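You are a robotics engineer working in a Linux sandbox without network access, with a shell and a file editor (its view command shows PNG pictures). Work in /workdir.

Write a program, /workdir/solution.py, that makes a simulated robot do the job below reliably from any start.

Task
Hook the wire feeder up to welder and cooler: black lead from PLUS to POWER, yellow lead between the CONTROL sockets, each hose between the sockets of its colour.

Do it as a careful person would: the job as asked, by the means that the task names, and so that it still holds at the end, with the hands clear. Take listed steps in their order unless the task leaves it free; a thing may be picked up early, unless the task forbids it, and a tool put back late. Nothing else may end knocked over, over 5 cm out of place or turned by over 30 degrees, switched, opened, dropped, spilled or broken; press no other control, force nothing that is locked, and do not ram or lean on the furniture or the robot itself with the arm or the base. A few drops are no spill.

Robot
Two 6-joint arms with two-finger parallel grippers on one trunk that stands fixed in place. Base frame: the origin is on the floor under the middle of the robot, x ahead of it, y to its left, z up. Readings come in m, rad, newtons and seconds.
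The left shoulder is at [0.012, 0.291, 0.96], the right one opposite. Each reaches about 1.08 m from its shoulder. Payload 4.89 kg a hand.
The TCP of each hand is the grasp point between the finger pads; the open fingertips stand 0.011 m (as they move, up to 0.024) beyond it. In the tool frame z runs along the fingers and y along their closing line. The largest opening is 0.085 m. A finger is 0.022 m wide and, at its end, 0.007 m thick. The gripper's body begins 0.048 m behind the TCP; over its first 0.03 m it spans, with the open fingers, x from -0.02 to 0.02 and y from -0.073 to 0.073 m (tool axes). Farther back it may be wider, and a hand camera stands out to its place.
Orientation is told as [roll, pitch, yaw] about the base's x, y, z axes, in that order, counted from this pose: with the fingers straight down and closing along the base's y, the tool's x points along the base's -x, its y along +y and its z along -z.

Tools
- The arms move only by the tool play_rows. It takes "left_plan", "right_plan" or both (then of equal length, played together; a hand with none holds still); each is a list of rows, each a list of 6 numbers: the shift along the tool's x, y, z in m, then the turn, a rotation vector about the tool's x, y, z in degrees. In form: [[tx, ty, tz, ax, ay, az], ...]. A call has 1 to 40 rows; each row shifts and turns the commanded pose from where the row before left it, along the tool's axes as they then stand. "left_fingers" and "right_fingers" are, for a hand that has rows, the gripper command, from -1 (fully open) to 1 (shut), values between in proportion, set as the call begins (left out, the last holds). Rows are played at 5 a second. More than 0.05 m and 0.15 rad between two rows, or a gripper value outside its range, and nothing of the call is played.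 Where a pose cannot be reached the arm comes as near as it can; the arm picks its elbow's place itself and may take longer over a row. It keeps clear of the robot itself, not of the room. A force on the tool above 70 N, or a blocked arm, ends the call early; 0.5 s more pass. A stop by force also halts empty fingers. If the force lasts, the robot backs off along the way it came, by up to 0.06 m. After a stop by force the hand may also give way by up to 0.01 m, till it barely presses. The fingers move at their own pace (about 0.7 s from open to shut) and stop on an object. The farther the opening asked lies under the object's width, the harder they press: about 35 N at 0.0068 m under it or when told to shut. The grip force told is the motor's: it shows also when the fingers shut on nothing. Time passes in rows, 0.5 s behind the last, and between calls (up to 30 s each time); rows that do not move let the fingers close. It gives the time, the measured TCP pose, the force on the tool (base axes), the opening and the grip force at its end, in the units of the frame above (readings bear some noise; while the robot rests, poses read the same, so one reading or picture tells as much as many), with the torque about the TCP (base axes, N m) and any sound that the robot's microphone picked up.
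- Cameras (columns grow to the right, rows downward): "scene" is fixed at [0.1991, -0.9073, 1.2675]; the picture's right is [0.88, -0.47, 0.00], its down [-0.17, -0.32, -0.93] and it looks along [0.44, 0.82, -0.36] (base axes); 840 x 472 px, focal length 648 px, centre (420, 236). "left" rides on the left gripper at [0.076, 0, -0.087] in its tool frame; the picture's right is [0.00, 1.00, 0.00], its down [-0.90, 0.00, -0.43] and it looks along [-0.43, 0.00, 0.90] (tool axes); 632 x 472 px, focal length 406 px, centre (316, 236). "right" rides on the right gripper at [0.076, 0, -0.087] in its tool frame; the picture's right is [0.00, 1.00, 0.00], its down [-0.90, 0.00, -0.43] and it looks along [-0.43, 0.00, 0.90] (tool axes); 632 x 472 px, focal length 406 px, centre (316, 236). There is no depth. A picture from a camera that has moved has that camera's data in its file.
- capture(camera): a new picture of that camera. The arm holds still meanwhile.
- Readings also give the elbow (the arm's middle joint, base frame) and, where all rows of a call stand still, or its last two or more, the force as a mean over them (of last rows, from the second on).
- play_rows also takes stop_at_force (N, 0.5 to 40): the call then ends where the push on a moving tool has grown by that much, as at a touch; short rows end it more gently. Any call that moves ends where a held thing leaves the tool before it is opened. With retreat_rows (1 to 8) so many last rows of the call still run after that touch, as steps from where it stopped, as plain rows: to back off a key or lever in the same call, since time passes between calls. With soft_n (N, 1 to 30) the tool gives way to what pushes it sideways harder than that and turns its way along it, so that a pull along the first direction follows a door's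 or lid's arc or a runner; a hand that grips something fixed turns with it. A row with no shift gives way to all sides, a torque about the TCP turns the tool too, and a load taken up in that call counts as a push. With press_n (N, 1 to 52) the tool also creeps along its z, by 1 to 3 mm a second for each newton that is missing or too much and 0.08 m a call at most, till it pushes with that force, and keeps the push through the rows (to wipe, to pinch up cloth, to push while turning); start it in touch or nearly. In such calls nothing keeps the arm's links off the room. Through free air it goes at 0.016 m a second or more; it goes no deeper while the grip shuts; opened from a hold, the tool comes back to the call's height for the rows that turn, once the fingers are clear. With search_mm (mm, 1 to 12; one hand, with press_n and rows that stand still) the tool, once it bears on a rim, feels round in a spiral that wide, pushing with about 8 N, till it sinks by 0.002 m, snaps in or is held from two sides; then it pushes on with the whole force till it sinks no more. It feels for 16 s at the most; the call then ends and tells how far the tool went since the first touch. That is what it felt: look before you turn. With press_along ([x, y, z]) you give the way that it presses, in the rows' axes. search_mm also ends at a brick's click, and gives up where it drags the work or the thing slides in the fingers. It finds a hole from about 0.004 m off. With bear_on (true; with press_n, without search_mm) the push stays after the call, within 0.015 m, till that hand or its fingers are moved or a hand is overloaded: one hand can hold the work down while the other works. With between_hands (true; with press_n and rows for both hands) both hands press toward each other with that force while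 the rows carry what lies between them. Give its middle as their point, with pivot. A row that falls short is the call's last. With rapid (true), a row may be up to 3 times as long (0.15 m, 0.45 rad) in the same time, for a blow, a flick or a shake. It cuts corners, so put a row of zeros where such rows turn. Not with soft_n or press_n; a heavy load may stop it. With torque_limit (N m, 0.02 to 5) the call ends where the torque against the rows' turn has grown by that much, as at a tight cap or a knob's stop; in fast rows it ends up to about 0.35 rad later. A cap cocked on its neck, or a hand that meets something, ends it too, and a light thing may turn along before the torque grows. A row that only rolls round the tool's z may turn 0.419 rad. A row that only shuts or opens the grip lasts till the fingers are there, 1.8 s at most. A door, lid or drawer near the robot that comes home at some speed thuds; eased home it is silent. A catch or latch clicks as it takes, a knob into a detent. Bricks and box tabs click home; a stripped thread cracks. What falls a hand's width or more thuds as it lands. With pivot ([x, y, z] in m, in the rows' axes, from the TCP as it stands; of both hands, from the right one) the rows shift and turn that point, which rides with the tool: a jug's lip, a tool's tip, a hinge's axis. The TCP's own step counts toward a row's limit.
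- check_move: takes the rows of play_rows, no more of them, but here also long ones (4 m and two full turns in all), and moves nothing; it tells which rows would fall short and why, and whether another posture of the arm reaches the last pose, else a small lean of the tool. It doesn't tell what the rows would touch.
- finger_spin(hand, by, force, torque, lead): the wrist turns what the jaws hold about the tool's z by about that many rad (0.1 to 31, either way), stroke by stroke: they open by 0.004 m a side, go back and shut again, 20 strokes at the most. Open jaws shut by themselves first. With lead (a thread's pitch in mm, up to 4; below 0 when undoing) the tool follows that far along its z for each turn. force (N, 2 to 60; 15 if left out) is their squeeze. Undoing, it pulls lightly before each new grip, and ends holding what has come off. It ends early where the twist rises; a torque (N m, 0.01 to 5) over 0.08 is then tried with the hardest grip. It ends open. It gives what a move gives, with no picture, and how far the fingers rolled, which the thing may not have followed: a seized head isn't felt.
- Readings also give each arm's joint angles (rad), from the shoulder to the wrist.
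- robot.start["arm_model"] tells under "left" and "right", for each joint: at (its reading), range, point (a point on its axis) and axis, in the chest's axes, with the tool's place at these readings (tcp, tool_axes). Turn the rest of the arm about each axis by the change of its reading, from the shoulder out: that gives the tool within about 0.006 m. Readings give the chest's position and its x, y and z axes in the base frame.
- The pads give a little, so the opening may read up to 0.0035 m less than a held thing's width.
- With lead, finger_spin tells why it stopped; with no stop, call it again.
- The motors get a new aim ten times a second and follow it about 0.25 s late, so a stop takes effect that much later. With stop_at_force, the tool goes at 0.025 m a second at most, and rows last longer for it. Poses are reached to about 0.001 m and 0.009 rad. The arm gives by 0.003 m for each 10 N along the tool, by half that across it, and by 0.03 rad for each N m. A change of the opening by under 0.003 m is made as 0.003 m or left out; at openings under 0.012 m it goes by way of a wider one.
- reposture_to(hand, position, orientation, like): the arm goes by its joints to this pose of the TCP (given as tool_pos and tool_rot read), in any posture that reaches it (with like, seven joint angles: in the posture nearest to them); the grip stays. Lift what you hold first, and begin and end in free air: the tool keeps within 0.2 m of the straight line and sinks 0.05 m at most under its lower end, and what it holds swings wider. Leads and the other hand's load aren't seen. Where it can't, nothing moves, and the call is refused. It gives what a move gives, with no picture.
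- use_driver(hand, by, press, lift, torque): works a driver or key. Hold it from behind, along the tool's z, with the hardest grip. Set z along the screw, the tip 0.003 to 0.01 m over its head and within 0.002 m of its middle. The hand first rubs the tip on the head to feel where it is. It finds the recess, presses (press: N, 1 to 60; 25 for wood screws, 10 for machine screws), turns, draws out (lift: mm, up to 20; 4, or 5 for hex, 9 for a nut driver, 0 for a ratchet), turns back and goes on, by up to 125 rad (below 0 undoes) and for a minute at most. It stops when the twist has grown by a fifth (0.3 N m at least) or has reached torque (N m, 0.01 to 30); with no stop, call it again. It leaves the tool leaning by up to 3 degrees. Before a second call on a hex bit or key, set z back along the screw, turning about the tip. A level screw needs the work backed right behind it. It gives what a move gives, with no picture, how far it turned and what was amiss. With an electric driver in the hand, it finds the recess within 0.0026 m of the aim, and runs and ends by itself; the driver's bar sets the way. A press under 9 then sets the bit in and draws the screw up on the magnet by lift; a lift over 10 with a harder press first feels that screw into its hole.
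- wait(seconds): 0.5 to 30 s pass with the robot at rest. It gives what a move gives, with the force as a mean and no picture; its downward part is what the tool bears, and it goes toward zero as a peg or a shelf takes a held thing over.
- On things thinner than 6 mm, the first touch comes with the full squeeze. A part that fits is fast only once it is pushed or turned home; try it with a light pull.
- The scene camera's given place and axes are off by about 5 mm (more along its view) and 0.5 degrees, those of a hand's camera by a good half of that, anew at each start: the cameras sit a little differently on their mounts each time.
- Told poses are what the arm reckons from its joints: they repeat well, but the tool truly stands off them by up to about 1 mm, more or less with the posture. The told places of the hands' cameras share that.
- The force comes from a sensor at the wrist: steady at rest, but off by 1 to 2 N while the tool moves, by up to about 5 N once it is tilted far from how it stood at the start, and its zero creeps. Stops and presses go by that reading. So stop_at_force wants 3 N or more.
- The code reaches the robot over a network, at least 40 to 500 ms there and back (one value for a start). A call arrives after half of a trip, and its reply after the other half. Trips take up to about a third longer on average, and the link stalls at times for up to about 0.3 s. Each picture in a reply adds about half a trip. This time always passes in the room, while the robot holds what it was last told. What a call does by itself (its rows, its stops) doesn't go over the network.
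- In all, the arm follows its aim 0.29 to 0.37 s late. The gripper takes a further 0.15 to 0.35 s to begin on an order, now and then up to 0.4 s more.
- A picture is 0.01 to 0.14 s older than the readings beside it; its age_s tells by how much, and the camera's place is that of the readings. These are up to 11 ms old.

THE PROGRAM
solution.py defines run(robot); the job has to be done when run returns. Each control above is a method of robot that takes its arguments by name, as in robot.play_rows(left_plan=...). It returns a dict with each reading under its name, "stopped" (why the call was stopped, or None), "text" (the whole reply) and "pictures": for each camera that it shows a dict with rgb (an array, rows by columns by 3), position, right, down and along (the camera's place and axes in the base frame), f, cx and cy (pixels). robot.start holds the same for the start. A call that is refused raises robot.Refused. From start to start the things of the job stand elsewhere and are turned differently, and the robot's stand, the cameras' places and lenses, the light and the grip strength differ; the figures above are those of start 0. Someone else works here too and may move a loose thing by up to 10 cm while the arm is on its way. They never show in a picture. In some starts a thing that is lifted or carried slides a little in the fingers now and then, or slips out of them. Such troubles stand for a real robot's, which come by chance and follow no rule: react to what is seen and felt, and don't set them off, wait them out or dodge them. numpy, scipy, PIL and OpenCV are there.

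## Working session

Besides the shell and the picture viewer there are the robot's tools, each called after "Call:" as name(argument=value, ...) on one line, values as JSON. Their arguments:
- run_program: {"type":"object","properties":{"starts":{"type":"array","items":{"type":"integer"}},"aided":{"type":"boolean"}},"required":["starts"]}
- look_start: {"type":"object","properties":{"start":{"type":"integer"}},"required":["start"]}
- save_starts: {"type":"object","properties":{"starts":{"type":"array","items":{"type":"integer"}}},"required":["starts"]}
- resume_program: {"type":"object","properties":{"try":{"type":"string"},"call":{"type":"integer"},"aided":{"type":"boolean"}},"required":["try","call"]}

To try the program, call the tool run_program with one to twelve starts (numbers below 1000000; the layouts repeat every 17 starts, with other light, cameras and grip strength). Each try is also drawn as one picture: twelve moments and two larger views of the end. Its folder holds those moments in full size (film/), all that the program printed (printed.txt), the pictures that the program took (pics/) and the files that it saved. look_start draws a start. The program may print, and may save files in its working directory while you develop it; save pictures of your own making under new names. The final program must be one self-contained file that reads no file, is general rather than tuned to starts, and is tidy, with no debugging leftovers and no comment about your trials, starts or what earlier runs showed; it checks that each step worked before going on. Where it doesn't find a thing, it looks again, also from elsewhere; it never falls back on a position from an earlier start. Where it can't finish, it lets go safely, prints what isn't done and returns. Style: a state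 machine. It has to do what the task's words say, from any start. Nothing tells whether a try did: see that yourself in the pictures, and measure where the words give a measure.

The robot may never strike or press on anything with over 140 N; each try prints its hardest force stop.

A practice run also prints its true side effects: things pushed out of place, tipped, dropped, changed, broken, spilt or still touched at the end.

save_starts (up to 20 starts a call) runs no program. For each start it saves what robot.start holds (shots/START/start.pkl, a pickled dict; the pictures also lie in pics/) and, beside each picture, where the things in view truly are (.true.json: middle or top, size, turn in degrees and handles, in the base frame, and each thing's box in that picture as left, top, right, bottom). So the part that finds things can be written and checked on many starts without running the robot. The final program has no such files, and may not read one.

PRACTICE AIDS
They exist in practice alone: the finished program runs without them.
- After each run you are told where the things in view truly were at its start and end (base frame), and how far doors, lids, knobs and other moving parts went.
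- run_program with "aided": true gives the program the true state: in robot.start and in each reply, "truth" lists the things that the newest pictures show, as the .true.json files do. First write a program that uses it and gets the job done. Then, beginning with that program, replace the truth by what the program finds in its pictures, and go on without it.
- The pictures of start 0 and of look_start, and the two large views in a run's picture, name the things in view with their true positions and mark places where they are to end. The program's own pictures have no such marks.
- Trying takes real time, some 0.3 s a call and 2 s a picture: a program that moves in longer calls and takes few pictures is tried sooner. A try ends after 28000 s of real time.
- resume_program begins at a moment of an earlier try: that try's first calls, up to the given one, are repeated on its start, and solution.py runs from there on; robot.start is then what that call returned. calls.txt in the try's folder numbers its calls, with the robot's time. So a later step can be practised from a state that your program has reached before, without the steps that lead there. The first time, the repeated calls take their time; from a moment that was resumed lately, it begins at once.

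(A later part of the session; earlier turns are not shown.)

View /workdir/view/a.png

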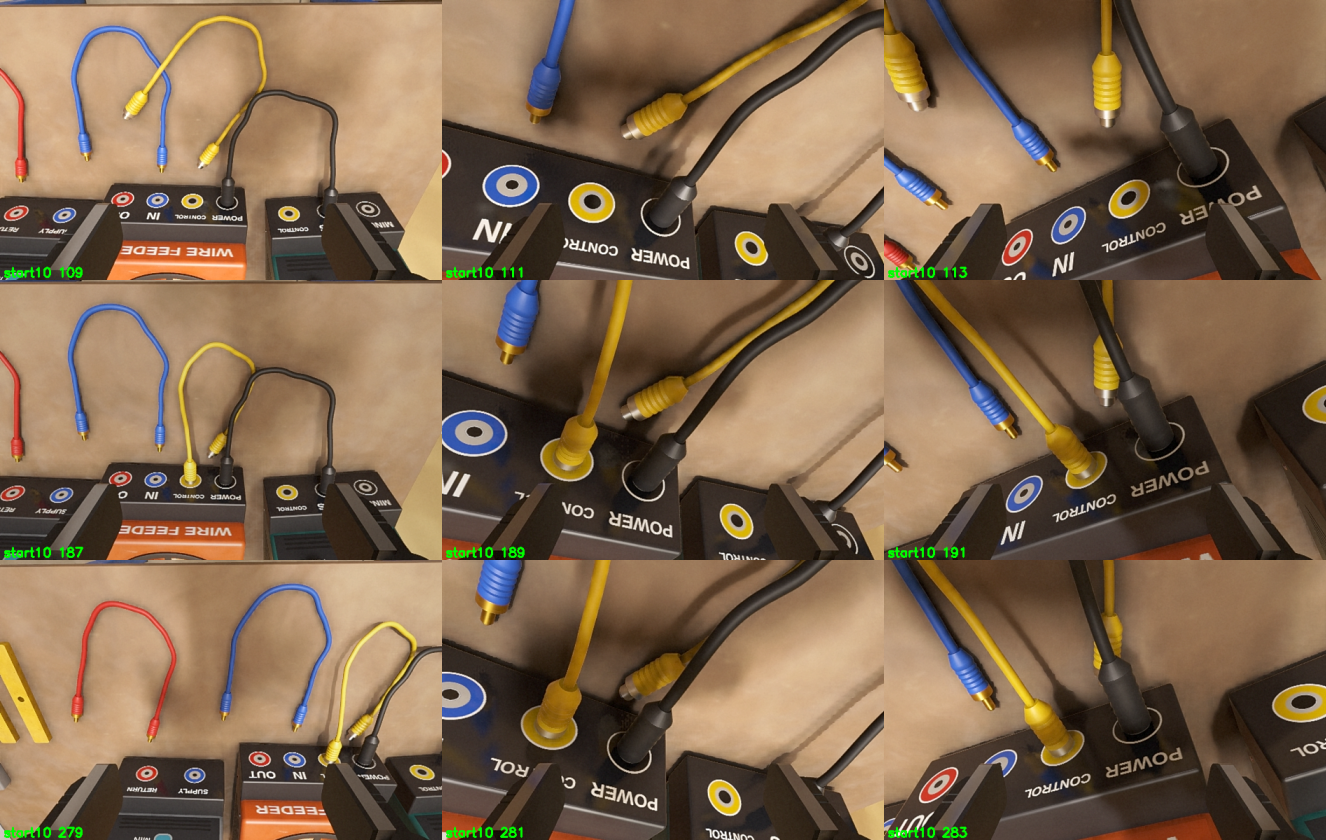

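```bash
cd /workdir; ls; wc -l src/* dev/*; cat dev/build.py; cat src/a_head.py
```

```text
dev
pics
runs
shots
solution.py
src
start0
view
   171 src/a_head.py
   114 src/b2_machines.py
   122 src/b_rings.py
   294 src/c_plugs.py
   111 src/d_arm.py
   282 src/e2_hand.py
    52 src/e_room.py
   315 src/f_job.py
    42 dev/base.py
     3 dev/brief.sh
    11 dev/build.py
     6 dev/ed.py
    39 dev/exp1.py
   426 dev/f_job_old.txt
    34 dev/geo.py
    12 dev/grid.py
    16 dev/hand.py
  1461 dev/lib.py
    17 dev/prof.py
    15 dev/push.py
    21 dev/sheet.py
     7 dev/show.py
     9 dev/t1.py
    25 dev/t_ba.py
    16 dev/t_cal.py
    13 dev/t_col.py
    20 dev/t_exam.py
    19 dev/t_feat.py
    14 dev/t_hold.py
    11 dev/t_ik.py
    13 dev/t_insp.py
    32 dev/t_plugs.py
    11 dev/t_rings.py
    26 dev/t_roll.py
    18 dev/t_survey.py
    35 dev/tools.py
    75 dev/wrap.py
     8 dev/z.py
  3916 total
import sys,re,glob
key=lambda f:f.split('/')[-1].replace('b2_','b~').replace('e2_','e~')
s=''.join(open(f).read() for f in sorted(glob.glob('/workdir/src/*.py'),key=key))
open('/workdir/dev/lib.py','w').write(s)
if len(sys.argv)>1 and sys.argv[1]=='final':
    s=''.join(l for l in s.splitlines(True) if not re.match(r'\s+note\(',l))
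else:
    states=re.findall(r'State\.\w+: self\.(\w+)',s)
    s+=f'\n_STATES={states}\n'+open('/workdir/dev/wrap.py').read()+'\n'+'\n'.join(sys.argv[1:])+'\n'
open('/workdir/solution.py','w').write(s)
compile(s,'solution.py','exec'); print(len(s.splitlines()),'lines')
"""Hook the wire feeder up to the welder and the water cooler.

The right hand does the work and sees with its own camera; the left hand is parked.
A state machine (class Job) surveys the sockets, then, plug by plug, finds, grips,
carries and pushes home, and at last inspects every socket. Units are m, rad and N.
"""
from dataclasses import dataclass, replace
from enum import Enum, auto
from itertools import combinations, product

import cv2
import numpy as np
from scipy.ndimage import gaussian_filter1d, map_coordinates
from scipy.optimize import least_squares
from scipy.spatial import cKDTree
from scipy.spatial.transform import Rotation

UP = np.array([0.0, 0.0, 1.0])
DEG = np.pi / 180


# ---------------------------------------------------------------- geometry

def ahead(heading):
    return np.array([np.cos(heading), np.sin(heading), 0.0])


def leftward(heading):
    return np.array([-np.sin(heading), np.cos(heading), 0.0])


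def bearing(vector):
    return float(np.arctan2(vector[1], vector[0]))


def wrap(angle):
    return (angle + np.pi) % (2 * np.pi) - np.pi


def length(vector):
    return np.linalg.norm(vector, axis=-1)


def unit(vector):
    return vector / length(vector)[..., None]


def ramp(value, zero, one):
    return np.clip((value - zero) / (one - zero), 0, 1)


def grid(*axes):
    """All combinations of the values given for each coordinate, one a row."""
    return np.array(list(product(*axes)), float)


def spin(rotation_vector):
    return Rotation.from_rotvec(rotation_vector).as_matrix()


def turn_between(a, b):
    """The rotation vector, in a's axes, that takes orientation a to b."""
    return Rotation.from_matrix(a.T @ b).as_rotvec()


FINGERS_DOWN = np.diag([-1.0, 1.0, -1.0])


def facing(heading, lean, roll=0.0):
    """Tool axes with the camera behind and the fingers slanting down and forward."""
    return Rotation.from_euler("ZXY", [heading, roll, -lean]).as_matrix() @ FINGERS_DOWN


def level(heading, pitch=0.0):
    """Axes that point forward, to the left and up; a pitch above zero raises the front."""
    return Rotation.from_euler("ZY", [heading, -pitch]).as_matrix()


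@dataclass(frozen=True)
class Pose:
    place: np.ndarray
    axes: np.ndarray

    def __matmul__(self, other):
        return Pose(self.points(other.place), self.axes @ other.axes)

    @property
    def inverse(self):
        return Pose(-self.place @ self.axes, self.axes.T)

    @property
    def angles(self):
        """Heading, lean and roll of a tool, as `facing` takes them."""
        heading, roll, tilt = Rotation.from_matrix(self.axes @ FINGERS_DOWN).as_euler("ZXY")
        return np.array([heading, -tilt, roll])

    def points(self, local):
        return self.place + local @ self.axes.T

    def local(self, points):
        return (points - self.place) @ self.axes

    def shifted(self, shift):
        return Pose(self.place + shift, self.axes)

    def backed(self, distance):
        return self.shifted(-distance * self.axes[:, 2])

    def rolled(self, line, angle):
        """Turned about the forward axis of the pose `line`."""
        return line @ Pose(np.zeros(3), spin([angle, 0, 0])) @ line.inverse @ self

    def toward(self, other, share):
        return Pose(self.place + share * (other.place - self.place),
                    facing(*(self.angles + share * (other.angles - self.angles))))


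@dataclass(frozen=True)
class Box:
    frame: Pose
    low: tuple
    high: tuple

    @property
    def corners(self):
        return self.frame.points(grid(*zip(self.low, self.high)))

    def distance(self, points):
        local = self.frame.local(points)
        beyond = np.maximum(self.low - local, local - self.high)
        return length(np.maximum(beyond, 0)) + np.minimum(beyond.max(-1), 0)


class View:
    """A picture with its camera; `mount` corrects the told place and axes."""

    def __init__(self, picture, mount):
        self.rgb = np.asarray(picture["rgb"], np.float32)
        axes = np.array([picture["right"], picture["down"], picture["along"]], float).T
        self.told = Pose(np.array(picture["position"], float), Rotation.from_matrix(axes).as_matrix())
        self.f = float(picture["f"])
        self.centre = np.array([picture["cx"], picture["cy"]], float) - 0.5
        self.camera = self.told @ mount
        self.place = self.camera.place

    def project(self, points):
        local = self.camera.local(points)
        return self.f * local[..., :2] / np.maximum(local[..., 2:], 1e-3) + self.centre

    def rays(self, pixels):
        flat = (np.asarray(pixels, float) - self.centre) / self.f
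        return np.concatenate([flat, np.ones_like(flat[..., :1])], -1) @ self.camera.axes.T

    def on_plane(self, pixels, point, normal):
        rays = self.rays(pixels)
        return self.place + rays * ((point - self.place) @ normal / (rays @ normal))[..., None]

    def depth(self, points):
        return self.camera.local(points)[..., 2]

    def shows(self, pixels, border=0):
        height, width = self.rgb.shape[:2]
        u, v = pixels[..., 0], pixels[..., 1]
        return (u >= border) & (v >= border) & (u <= width - 1 - border) & (v <= height - 1 - border)


def sample(image, pixels):
    """Bilinear look-up in a one-channel image."""
    return map_coordinates(image, [pixels[..., 1], pixels[..., 0]], order=1, mode="nearest")
```

```bash
cd /workdir; cat src/f_job.py
```

```text
# ---------------------------------------------------------------- the job

# Each lead with its ends, in the order that lets its loose end swing clear of the other leads.
LINKS = (("black lead", "black", ("feeder", "POWER"), ("welder", "PLUS")),
         ("yellow lead", "yellow", ("welder", "CONTROL"), ("feeder", "CONTROL")),
         ("red hose", "red", ("feeder", "OUT"), ("cooler", "RETURN")),
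         ("blue hose", "blue", ("feeder", "IN"), ("cooler", "SUPPLY")))
CARRY_HEIGHT = 0.08           # of a held plug over the bench: above the plugs that are seated
STAND_OFF = 0.012             # of the pin from its socket before the push
SNAG = 12                     # the pull on a carried lead that stops the move
GRIPPED_PUSH, FIRM_PUSH = 34, 46
TRIES, ROUNDS = 9, 3          # setbacks that a plug may have in a round; rounds over all leads


class State(Enum):
    PARK = auto()
    SURVEY = auto()
    CHOOSE = auto()
    FIND = auto()
    FREE = auto()
    GRIP = auto()
    CARRY = auto()
    AIM = auto()
    INSERT = auto()
    CHECK = auto()
    PRESS = auto()
    PUT_BACK = auto()
    INSPECT = auto()
    FINISH = auto()
    DONE = auto()


@dataclass(eq=False)
class Lead:
    name: str
    sockets: list
    setbacks: list            # the states that have failed since a plug of this lead last went home

    def sockets_that_are(self, fill):
        return [socket for socket in self.sockets if socket.fill is fill]

    @property
    def done(self):
        return self.sockets == self.sockets_that_are(Fill.HOME)


class Job:
    def __init__(self, robot):
        self.robot = robot
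        self.arm = Arm(robot, "right")
        self.state = State.PARK
        self.leads, self.rounds = [], 0
        self.room = self.eyes = self.hand = None
        self.lead = self.socket = self.plug = self.views = self.grip = None

    def run(self):
        steps = {State.PARK: self.park, State.SURVEY: self.survey, State.CHOOSE: self.choose, State.FIND: self.find,
                 State.FREE: self.free, State.GRIP: self.take, State.CARRY: self.carry, State.AIM: self.aim,
                 State.INSERT: self.insert, State.CHECK: self.check, State.PRESS: self.press,
                 State.PUT_BACK: self.put_back, State.INSPECT: self.inspect, State.FINISH: self.finish}
        while self.state is not State.DONE:
            self.state = steps[self.state]()

    @property
    def sockets(self):
        return [socket for lead in self.leads for socket in lead.sockets]

    def setback(self, reason, state=State.CHOOSE):
        print(f"{self.lead.name}: {reason}")
        self.lead.setbacks.append(self.state)
        return state

    def park(self):
        """Lifts both hands and takes the left one back beside the trunk, out of the way."""
        left = Arm(self.robot, "left")
        left.nudge(0.05 * UP, 0.03)
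        left.line(Pose(np.array([0.35, 0.42, left.pose.place[2]]), left.pose.axes), 0.04)
        self.arm.nudge(0.03 * UP, 0.03)
        return State.SURVEY

    def survey(self):
        """Looks round from high up till the three machines are known, then studies each from close by."""
        survey, home = Survey(), self.arm.pose.place
        for shift, heading in product(([0, 0, 0], [0, 0.2, 0], [0.15, 0, 0], [0.1, -0.2, 0]), (0, 40, 80, -40)):
            self.arm.line(Pose(home + shift, facing(heading * DEG, LEAN)), 0.035)
            survey.add(self.arm.picture())
            machines = group_rings(survey.rings)
            if len(machines) == len(MODELS):
                break
        else:
            print("The three machines were not found.")
            return State.FINISH
        self.room = Room(self.arm, machines)
        self.eyes, self.hand = Eyes(self.room, survey), Hand(self.room)
        views = {name: self.eyes.study(machines[name]) for name in ("cooler", "feeder", "welder")}

        def socket(colour, name, word):
            """The socket of that colour; where a machine has two, the lettering decides."""
            machine = machines[name]
            ring = max((ring for ring in machine.rings if ring.colour == colour),
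                       key=lambda ring: sum(label_likeness(view, ring.centre, machine.heading, word) for view in views[name]))
            return Socket(f"{name} {word}", colour, ring.centre, machine.heading)

        self.leads = [Lead(name, [socket(colour, *end) for end in ends], []) for name, colour, *ends in LINKS]
        return State.CHOOSE

    def choose(self):
        self.lead = next((lead for lead in self.leads if not lead.done and len(lead.setbacks) < TRIES), None)
        if self.lead is None:
            return State.INSPECT
        self.arm.fingers(WIDEST)
        return State.CHECK if self.lead.sockets_that_are(Fill.LOOSE) else State.FIND

    def pair_up(self, sockets, found):
        """The socket to fill next and the sighting of its plug. Ends keep their sides, so the lead stays untwisted."""
        if len(found) < 2:
            return min(sockets, key=lambda socket: length(socket.centre - found[0][0].middle)), found[0]
        way = sockets[0].centre - sockets[1].centre
        found = sorted(found, key=lambda sighting: -sighting[0].middle @ way)
        crosses = [(sockets[0].centre - found[1][0].middle) @ way < 0, (sockets[1].centre - found[0][0].middle) @ way > 0]
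        end = crosses.index(False) if any(crosses) else len(self.lead.setbacks) // 3 % 2
        return sockets[end], found[end]

    def find(self):
        """Finds a loose plug of the lead, measures it and decides how to take it."""
        lead, tries = self.lead, len(self.lead.setbacks)
        empty = lead.sockets_that_are(Fill.EMPTY)
        hidden = [socket.plug_box for socket in self.sockets if socket.fill is not Fill.EMPTY]
        found = self.eyes.search(lead.sockets, len(empty), hidden, (0, 30, -30)[tries % 3] * DEG)
        if not found:
            return self.setback("no loose plug found")
        self.socket, (guess, overview) = self.pair_up(empty, found)
        self.plug, self.views = self.eyes.examine(guess, overview, flip=tries % 2)
        if self.plug is None:
            return self.setback("the plug did not show at a close look")
        self.grip = self.hand.plug_grip(self.plug, self.views)
        if self.grip is None or lead.setbacks[-2:] == [State.GRIP] * 2:
            return State.FREE
        raised = self.plug.middle[2] > self.room.bench_z + self.plug.shape.radius + 0.01
        return State.GRIP if self.grip.clutter < 2 * CLEAR or raised or lead.setbacks[-2:] == [State.FREE] * 2 else State.FREE

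    def free(self):
        """Takes the lead by its cable and lays the plug where the fingers can get round it."""
        arm, room, plug = self.arm, self.room, self.plug
        if not self.eyes.go_to(viewpoint(plug.at(0.06), room.heading, 68 * DEG, distance, 8 * DEG) for distance in (0.36, 0.42)):
            return self.setback("the cable could not be looked at")
        view = self.eyes.view()
        grip = self.hand.cable_grip(plug, [view, *self.views], 1 + 2 * (self.lead.setbacks.count(State.FREE) % 3))
        spot = self.eyes.free_spot(plug, sorted(self.lead.sockets, key=lambda socket: socket is not self.socket), view)
        note("cable", grip, grip and float(length(grip.pose.place - plug.middle)), spot)
        if grip is None or spot is None or self.hand.descend(grip) is None:
            return self.setback("no place to take the cable")
        arm.fingers(0)
        note("cable opening", arm.opening)
        if 0.003 < arm.opening < 2 * plug.shape.cable + 0.002:
            start, lift = arm.pose, 0.025 * UP
            stance = wrap(start.angles[0] - room.heading)
            turn = level(np.clip(stance + wrap(spot.heading - plug.heading), -100 * DEG, 100 * DEG) - stance)
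            goal = Pose(np.r_[(spot.middle + turn @ (start.place - plug.middle))[:2], start.place[2]], turn @ start.axes)
            if room.gaps([start.toward(goal, share) for share in np.linspace(0, 1, 12)])[0].min() > 0.004:
                if arm.nudge(lift, 0.005, stop_at_force=8):
                    arm.line(goal.shifted(lift), 0.005, stop_at_force=8)
                arm.nudge((start.place[2] - arm.pose.place[2]) * UP, 0.004, stop_at_force=5)
        self.hand.let_go(arm.opening)
        return self.setback("the plug lay hemmed in")

    def take(self):
        plug = self.plug
        higher = self.hand.descend(self.grip)
        if higher is None:
            return self.setback("a finger landed on something")
        self.arm.fingers(0)
        note("opening", self.arm.opening)
        if abs(self.arm.opening - 2 * plug.shape.radius) > 0.002:
            self.hand.let_go(max(self.arm.opening, 2 * plug.shape.radius))
            return self.setback("the fingers did not close on the plug alone")
        self.hand.hold(plug.moved([0, 0, higher, 0, 0]))
        return State.CARRY

    def over_socket(self, before):
        """The tool's pose with the held plug at carrying height, that far before the socket."""
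        return self.hand.pose_for(self.socket.plug_at(-before)).shifted((CARRY_HEIGHT - SOCKET_HEIGHT) * UP)

    def still_held(self):
        return self.arm.opening > 2 * self.socket.shape.radius - 0.003

    def carry(self):
        """Lifts the plug and takes it to where the camera sees it against the bench."""
        arm = self.arm
        rise = self.room.bench_z + CARRY_HEIGHT - self.hand.plug.middle[2]
        if (arm.line(arm.pose.backed(rise / np.cos(LEAN)), 0.005, stop_at_force=SNAG)
                and self.room.travel(self.over_socket(0.1), stop_at_force=SNAG) and self.still_held()):
            return State.AIM
        return self.setback("the carry failed", State.PUT_BACK)

    def aim(self):
        """Looks whether the plug has slid in the fingers, and brings it before its socket."""
        arm, hand, socket = self.arm, self.hand, self.socket
        seen = self.eyes.in_hand(hand.plug)
        hand.midline = np.clip(arm.pose.local(seen.middle)[1], -0.003, 0.003)
        hand.hold(seen)
        depths = (-STAND_OFF, 0, 0.7 * socket.shape.pin, socket.shape.pin)
        way = [self.over_socket(0.035)] + [hand.pose_for(socket.plug_at(depth)) for depth in depths]
        above, before, _, at_latch, _ = hand.best_roll(way, socket)
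        note("roll", before.angles / DEG, hand.midline, self.room.gaps([above, before, at_latch], arm.opening)[0] * 1000)
        if not self.room.allows(at_latch, 0.001, arm.opening):
            return self.setback("the plug sits askew in the fingers", State.PUT_BACK)
        if self.room.travel(above, stop_at_force=SNAG) and arm.line(before, 0.005, stop_at_force=SNAG) and self.still_held():
            arm.settle(before)
            return State.INSERT
        return self.setback("the way to the socket failed", State.PUT_BACK)

    def insert(self):
        """Feels the pin into its hole and pushes as hard as the pads allow."""
        arm, hand, socket, pin = self.arm, self.hand, self.socket, self.socket.shape.pin
        snaps, again = arm.snaps, self.lead.setbacks[-1:] == [State.INSERT]

        def short_by(distance):
            return arm.snaps == snaps and socket.depth(hand.plug) < pin - distance

        hand.tare()
        arm.nudge(STAND_OFF * ahead(socket.heading), rest=3, stop_at_force=8)
        hand.push(socket, 10, pin)
        if short_by(0.0085):
            arm.play([], rest=3, press_n=10, search_mm=6, press_along=(arm.pose.axes.T @ ahead(socket.heading)).tolist())
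            arm.play([], rest=3)
            note("search", socket.depth(hand.plug), hand.load(socket))
        if short_by(0.0065):
            hand.push(socket, GRIPPED_PUSH if again else 20, pin - 0.006)
        if short_by(0.0065):
            arm.nudge(-0.04 * ahead(socket.heading), 0.005)
            return self.setback("the pin did not go in", State.PUT_BACK if again else State.CARRY)
        if arm.snaps == snaps:
            hand.push(socket, GRIPPED_PUSH, pin + 0.003)
        hand.ease(socket)
        return self.release(snaps)

    def release(self, snaps):
        """Lets the plug go in its socket; it is home if the latch has been heard since."""
        self.hand.let_go(2 * self.socket.shape.radius)
        if self.arm.snaps == snaps:
            self.socket.fill = Fill.LOOSE
            return self.setback(f"not yet latched at {self.socket.name}")
        self.socket.fill = Fill.HOME
        self.lead.setbacks.clear()
        return State.CHOOSE

    def check(self):
        """Looks at a socket whose plug may not have latched."""
        socket = self.socket = self.lead.sockets_that_are(Fill.LOOSE)[0]
        self.plug = self.eyes.in_socket(socket)
        if self.plug is None:
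            socket.fill = Fill.EMPTY
        elif State.PRESS in self.lead.setbacks and socket.depth(self.plug) > socket.shape.pin - 0.002:
            socket.fill = Fill.HOME
        else:
            return State.PRESS
        return State.CHOOSE

    def press(self):
        """The pads slip on a sleeve before a stiff latch gives: grips behind the plug's taper and pushes on that."""
        arm, hand, socket, shape = self.arm, self.hand, self.socket, self.socket.shape
        neck = self.plug.at(shape.length)
        straight = socket.plug_at(socket.depth(self.plug))
        pose = grip_pose(neck - PAD * ahead(socket.heading), socket.heading, 0, 0.015, LEAN)
        pose, _ = hand.best_roll([pose, pose.shifted(0.008 * ahead(socket.heading))], socket)
        if hand.descend(Grip(pose, 2 * shape.radius + 0.008)) is None:
            return self.setback("no room behind the plug")
        snaps = arm.snaps
        arm.fingers(0)
        note("neck", arm.opening)
        arm.nudge(straight.at(shape.length) - neck, 0.002)
        lift = (0, 0.0015, -0.0015)[self.lead.setbacks.count(State.PRESS) % 3]
        hand.hold(straight.moved([0, 0, -lift, 0, 0]))
        hand.tare()
        hand.push(socket, FIRM_PUSH, shape.pin + 0.008, rigid=False)
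        hand.ease(socket, rigid=False)
        return self.release(snaps)

    def put_back(self):
        """Lays a plug that is still held down where it was taken."""
        arm, taken = self.arm, self.grip.pose
        if self.still_held():
            self.room.travel(taken.backed(0.05), stop_at_force=SNAG)
            arm.line(arm.pose.backed((taken.place[2] - arm.pose.place[2]) / np.cos(LEAN)), 0.005, stop_at_force=5)
        self.hand.let_go(2 * self.socket.shape.radius)
        return State.CHOOSE

    def inspect(self):
        """Looks at every socket once more; what is amiss gets another round."""
        self.arm.fingers(WIDEST)
        for socket in sorted(self.sockets, key=lambda socket: socket.centre @ leftward(self.room.heading)):
            plug = self.eyes.in_socket(socket)
            if plug is None:
                socket.fill = Fill.EMPTY
            elif socket.fill is Fill.EMPTY or socket.depth(plug) < socket.shape.pin - 0.0028:
                socket.fill = Fill.LOOSE
        self.rounds += 1
        for lead in self.leads:
            lead.setbacks.clear()
        return State.FINISH if self.rounds == ROUNDS or all(lead.done for lead in self.leads) else State.CHOOSE

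    def finish(self):
        """Takes the hand clear and tells what is not done."""
        if self.room:
            self.room.travel(self.arm.pose.shifted(0.1 * UP - 0.1 * ahead(self.room.heading)))
        for lead in self.leads:
            for socket in lead.sockets:
                if socket.fill is not Fill.HOME:
                    print(f"Not done: {lead.name} at {socket.name}.")
        return State.DONE


def run(robot):
    Job(robot).run()
```

```bash
cd /workdir; cat src/e2_hand.py
```

```text
# ---------------------------------------------------------------- handling plugs

STIFFNESS = 3300.0            # of the arm against a push, N/m
CLEAR = 0.03                  # clutter that does not count


class Fill(Enum):
    EMPTY = auto()
    LOOSE = auto()            # a plug has been put in, but may not have latched
    HOME = auto()


@dataclass(eq=False)
class Socket:
    name: str
    colour: str
    centre: np.ndarray
    heading: float
    fill: Fill = Fill.EMPTY

    @property
    def shape(self):
        return SHAPES[self.colour]

    @property
    def pose(self):
        return Pose(self.centre, level(self.heading))

    @property
    def plug_box(self):
        return Box(self.pose, (-0.05, -0.009, -0.009), (0, 0.009, 0.009))

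    def plug_at(self, depth):
        """A plug in line with the socket, the tip of its pin that far in."""
        return Plug(self.colour, self.centre + (depth - self.shape.grip) * ahead(self.heading), self.heading)

    def depth(self, plug):
        return self.pose.local(plug.at(0))[0]


@dataclass
class Grip:
    pose: Pose
    opening: float            # on the way down
    clutter: float = 0.0      # the share of the fingers' way that other things seem to take


def grip_pose(axis_point, heading, pitch, depth, lean):
    """Puts the pads round an axis, so that the fingertips reach `depth` under it."""
    axes = facing(wrap(heading), lean + pitch)
    reach = (lowest(0, lean) - depth) / np.cos(lean)
    return Pose(axis_point - reach * axes[:, 2], axes)


def clutter(views, pose, opening):
    """The share of the fingers' way down that no view shows to be free, for the worse finger."""
    shares = []
    for side in (-1, 1):
        local = grid(np.linspace(-PAD, PAD, 9), side * (opening / 2 + np.linspace(0, 0.008, 5)),
                     fingertip(opening) - np.array([0.002, 0.01, 0.02, 0.03, 0.04]))
        taken = np.min([view.thing_at(pose.points(local)) for view in views], 0)
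        shares.append(taken.reshape(-1, 5).max(1).mean())
    return max(shares)


class Hand:
    """Plans grips, takes a plug, knows where it sits in the fingers and pushes it in."""

    def __init__(self, room):
        self.arm, self.room = room.arm, room
        self.held = self.colour = self.unloaded = None
        self.midline = 0.0    # where the camera sees the middle between the pads, along the tool's y

    def best_grip(self, poses, radius, views):
        """The first clear grip among `poses`, else the least cluttered; None if the hand can take none."""
        grips = []
        for pose in poses:
            if self.room.allows(pose, 0.005, 0.035) and self.room.allows(pose.backed(0.08), 0.01, 0.035):
                for gap in (0.006, 0.0045, 0.003):
                    opening = 2 * (radius + gap)
                    grips.append(Grip(pose, opening, clutter(views, pose, opening + 0.001)))
                    if grips[-1].clutter < CLEAR:
                        return grips[-1]
        return min(grips, key=lambda grip: grip.clutter, default=None)

    def plug_grip(self, plug, views):
        shape = plug.shape
        depth = min(plug.middle[2] - self.room.bench_z - 0.001, shape.radius + 0.005)
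        return self.best_grip((grip_pose(plug.at(shape.grip + back), plug.heading, plug.pitch, depth, lean)
                               for lean, back in product((LEAN, 28 * DEG), (0, 0.004, -0.003))), shape.radius, views)

    def cable_grip(self, plug, views, skipped):
        """A grip on the cable behind a plug, leaving out that many of the nearest places."""
        radius = plug.shape.cable
        return self.best_grip((grip_pose(place, heading + turn, 0, radius - 0.001, lean)
                               for place, heading in trace_cable(views[0], plug)[skipped:]
                               for turn in (0, np.pi) if abs(wrap(heading + turn - self.room.heading)) < 110 * DEG
                               for lean in (6 * DEG, 22 * DEG)), radius, views)

    def best_roll(self, way, socket):
        """The poses of `way`, rolled about a socket's axis as far as it takes to clear the machine next to it."""
        def clearance(poses):
            return np.minimum(self.room.gaps(poses, 2 * socket.shape.radius + 0.012)[0], 0.006).round(3).sum()

        ways = ([pose.rolled(socket.pose, roll * DEG) for pose in way] for roll in (0, 8, -8, 16, -16, 24, -24))
        return max(ways, key=lambda poses: (self.arm.reaches(poses[-1]), clearance(poses)))

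    def descend(self, grip):
        """Lowers the fingers to `grip`, feeling for the bench. Gives how much higher the bench is felt
        than it was seen; None, with the hand back up, where something is in the way."""
        arm, bench_z = self.arm, self.room.bench_z
        goal = grip.pose.shifted(-self.midline * grip.pose.axes[:, 1])
        arm.fingers(grip.opening)
        if not self.room.travel(goal.backed(0.06)):
            return None
        arm.settle(goal.backed(0.06))
        aim = goal.place[2] - lowest(0, goal.angles[1])
        deeper = 0.005 if aim < bench_z + 0.002 else 0.0
        free = (arm.line(goal.backed(0.012), 0.005, stop_at_force=4)
                and arm.line(goal.backed(-deeper), 0.002, stop_at_force=4))
        felt = arm.pose.place[2] - lowest(arm.opening, arm.pose.angles[1])
        note("touch", not free, felt - aim)
        if felt > aim + 0.002:
            arm.line(goal.backed(0.08), 0.012)
            return None
        if not free:
            arm.line(arm.pose.backed(0.0018), 0.002)
        return felt - bench_z if deeper and not free else 0.0

    def hold(self, plug):
        """Notes where `plug` sits in the hand; the pads centre it and line it up."""
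        tool, self.colour = self.arm.pose, plug.colour
        x, _, z = tool.local(plug.middle)
        self.held = Pose(np.array([x, self.midline, z]), facing(0, tool.angles[1] - plug.pitch).T)
        self.room.load = self.held.points(grid([plug.shape.grip], [-0.005, 0.005], [-0.005, 0.005]))

    @property
    def plug(self):
        pose = self.arm.pose @ self.held
        return Plug(self.colour, pose.place, bearing(pose.axes[:, 0]), np.arcsin(pose.axes[2, 0]))

    def pose_for(self, plug):
        """The tool's pose that puts the held plug where `plug` is."""
        return plug.pose @ self.held.inverse

    def let_go(self, width):
        self.arm.fingers(width + 0.012)
        self.held, self.room.load = None, np.zeros((0, 3))
        self.arm.line(self.arm.pose.backed(0.08), 0.012)

    def tare(self):
        self.arm.play([], rest=3)
        self.unloaded = self.arm.force

    def load(self, socket):
        """The hand's push on a socket: inward, to the left and up."""
        return (self.unloaded - self.arm.force) @ level(socket.heading)

    def step(self, socket, inward, rigid):
        """A short move into a socket. A rigid grip gives way to side forces; a plug pushed from
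        behind would buckle that way, so there the hand keeps to the socket's axis."""
        sideways = self.load(socket)[1:] / STIFFNESS if rigid else socket.pose.local(self.plug.middle)[1:]
        self.arm.nudge(level(socket.heading) @ np.r_[inward, -0.5 * sideways], rest=3)
        note("push", socket.depth(self.plug), self.load(socket), socket.pose.local(self.plug.middle)[1:] * 1000)

    def push(self, socket, force, depth, rigid=True):
        """Pushes, step by step, till a latch snaps or up to that force or depth."""
        snaps = self.arm.snaps
        for _ in range(25):
            missing = force - self.load(socket)[0]
            if self.arm.snaps > snaps or missing < 0 or socket.depth(self.plug) > depth:
                break
            self.step(socket, min(0.003, 0.0005 + missing / STIFFNESS), rigid)

    def ease(self, socket, rigid=True):
        for _ in range(3):
            if abs(self.load(socket)[0]) > 4:
                self.step(socket, -0.85 * self.load(socket)[0] / STIFFNESS, rigid)


class Eyes:
    """Takes the hand's camera to where it can see, and finds the plugs with it."""

    def __init__(self, room, survey):
        self.arm, self.room, self.survey = room.arm, room, survey

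    def go_to(self, poses):
        """Goes to the first of `poses` that the hand can take; False if there is none."""
        return any(self.room.allows(pose, 0.015) and self.room.travel(pose) for pose in poses)

    def view(self, hidden=()):
        solids = [box.corners for box in (*self.room.boxes, *hidden)]
        return BenchView(self.arm.picture(), self.survey.mount, self.room.bench_z, solids)

    def study(self, machine):
        """Adds close views of a machine's sockets to the survey, and gives them."""
        views = []
        for turn, dip in ((30, 42), (0, 55), (0, 24), (-30, 42), (15, 32), (-15, 32), (0, 42)):
            if len(views) >= 4 and min(map(self.survey.close_sightings, machine.rings)) >= 2:
                break
            if self.go_to(viewpoint(machine.centre, machine.heading + turn * DEG, dip * DEG, distance,
                                    CAMERA_DIP + (5 - dip) * DEG) for distance in (0.25, 0.29, 0.33)):
                views.append(self.survey.add(self.arm.picture()))
                self.room.update()
        return views

    def search(self, sockets, wanted, hidden, turn):
        """Loose plugs for these sockets, each with the view that shows it, sought from above the bench
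        at one place after another. A doubtful one is given only where there is no clear one."""
        heading, found = self.room.heading, []
        row = Pose(np.mean([socket.centre for socket in sockets], 0) - SOCKET_HEIGHT * UP, level(heading))
        for back, right in ((0.16, 0.03), (0.16, 0.25), (0.16, -0.2), (0.35, 0.03), (0.16, 0.45)):
            if self.go_to(viewpoint(row.points(np.array([-back, -right, 0])), heading + turn, 66 * DEG, distance, 10 * DEG)
                          for distance in (0.42, 0.36)):
                view = self.view(hidden)
                found += [(plug, view) for plug in find_plugs(view, sockets[0].colour)]
            found.sort(key=lambda sighting: -sighting[0].score)
            clear = [(plug, view) for k, (plug, view) in enumerate(found) if plug.score > 0.72
                     and all(length(plug.middle - other.middle) > 0.015 for other, _ in found[:k])]
            if len(clear) >= wanted:
                break
        return clear[:wanted] or [(plug, view) for plug, view in found[:1] if plug.score > 0.55]

    def examine(self, guess, overview, flip):
        """A loose plug's pose from a side view and one from above, and these views; None where they don't show it."""
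        side = (np.sign(wrap(self.room.heading - guess.heading)) or 1) * (-1 if flip else 1)
        plug, views = guess, []
        for turns, dip, lean in (((55, -55, 90, -90, 130, -130), 50, 24), ((0, 20, -20, 45, -45, 90, -90, 150), 66, 14)):
            if not self.go_to(viewpoint(plug.at(0.035), plug.heading + side * turn * DEG, dip * DEG, distance, lean * DEG)
                              for turn in turns for distance in (0.2, 0.25)):
                return None, views
            views.append(self.view())
            plug = triangulate(overview, views[0], guess) if len(views) == 1 else settle_plug(views, plug)
        likeness = max(plug_likeness(view, plug) for view in views)
        note("likeness", likeness, plug)
        return (plug if plug.score > 0.4 and likeness > 0.5 else None), views

    def in_hand(self, plug):
        """The held plug as the camera sees it. Unless it has clearly slid, only its side is taken from the picture."""
        views = [self.view()]
        kept = fit_plug(views, plug, np.array([0.001, 0.002, 0.001, 1 * DEG, 2 * DEG]), (0.002, 0.001))
        slid = max((fit_plug(views, plug.moved([forward, 0, 0, 0, pitch * DEG]), IN_HAND)
                    for forward, pitch in ((0, 0), (0.008, 0), (-0.008, 0), (0, 18), (0, -18))), key=lambda fit: fit.score)
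        note("hold", kept, slid)
        if slid.score > kept.score + 0.2 and length(slid.at(0) - plug.at(0)) > 0.0025:
            return slid
        return plug.moved([0, plug.pose.local(kept.middle)[1] * (kept.score > 0.4), 0, 0, 0])

    def in_socket(self, socket):
        """The plug that sits in a socket, from the best pair of views; None where none shows."""
        views, best = [], None
        starts = [socket.plug_at(socket.shape.pin - out).moved([0, 0, -0.4 * out, 0, 15 * out]) for out in (0, 0.004, 0.008)]
        for turn in (-28, 28, 0, -55, 55):
            if self.go_to(viewpoint(starts[0].middle, socket.heading + turn * DEG, dip * DEG, distance, 16 * DEG)
                          for dip, distance in ((62, 0.22), (58, 0.25), (54, 0.3))):
                view = self.view()
                fits = [fit_plug([other, view], start, IN_SOCKET) for other in views for start in starts]
                best = max(fits + [best] * bool(best), key=lambda fit: fit.score, default=None)
                views.append(view)
            if best and (best.score > 0.75 or best.score < 0.3 and len(views) > 2):
                break
        note("socket", socket, best and (socket.depth(best) - socket.shape.pin), best)
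        return best if best and best.score > 0.45 else None

    def free_spot(self, plug, sockets, view):
        """Where on the bench a plug would lie clear of the other leads, near where it is and near its sockets."""
        room = self.room
        row = Pose(np.r_[sockets[0].centre[:2], room.bench_z + plug.shape.radius], level(room.heading))
        now, anchors = row.local(plug.middle), row.local(np.array([socket.centre for socket in sockets]))
        around = grid(np.arange(-0.04, 0.031, 0.007), np.arange(-0.04, 0.041, 0.004), [0])
        weights = ramp(abs(around[:, 1]), 0.045, 0.022)
        best, cheapest = None, np.inf
        for place in grid(np.arange(-0.19, -0.085, 0.02), now[1] + np.arange(-0.14, 0.141, 0.01), [0]):
            spot = replace(plug, middle=row.points(place), heading=room.heading, pitch=0.0)
            cost = ((view.thing_at(spot.pose.points(around), but=plug.colour) * weights).mean()
                    + 0.3 * length(place - now) + 0.05 * ramp(length(place - now), 0.025, 0.015)
                    + 0.2 * length(place) + 2 * max(0, length(place - anchors).max() - 0.26))
            if cost < cheapest and self.arm.reaches(grip_pose(spot.middle, spot.heading, 0, 0, LEAN)):
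                best, cheapest = spot, cost
        return best
```

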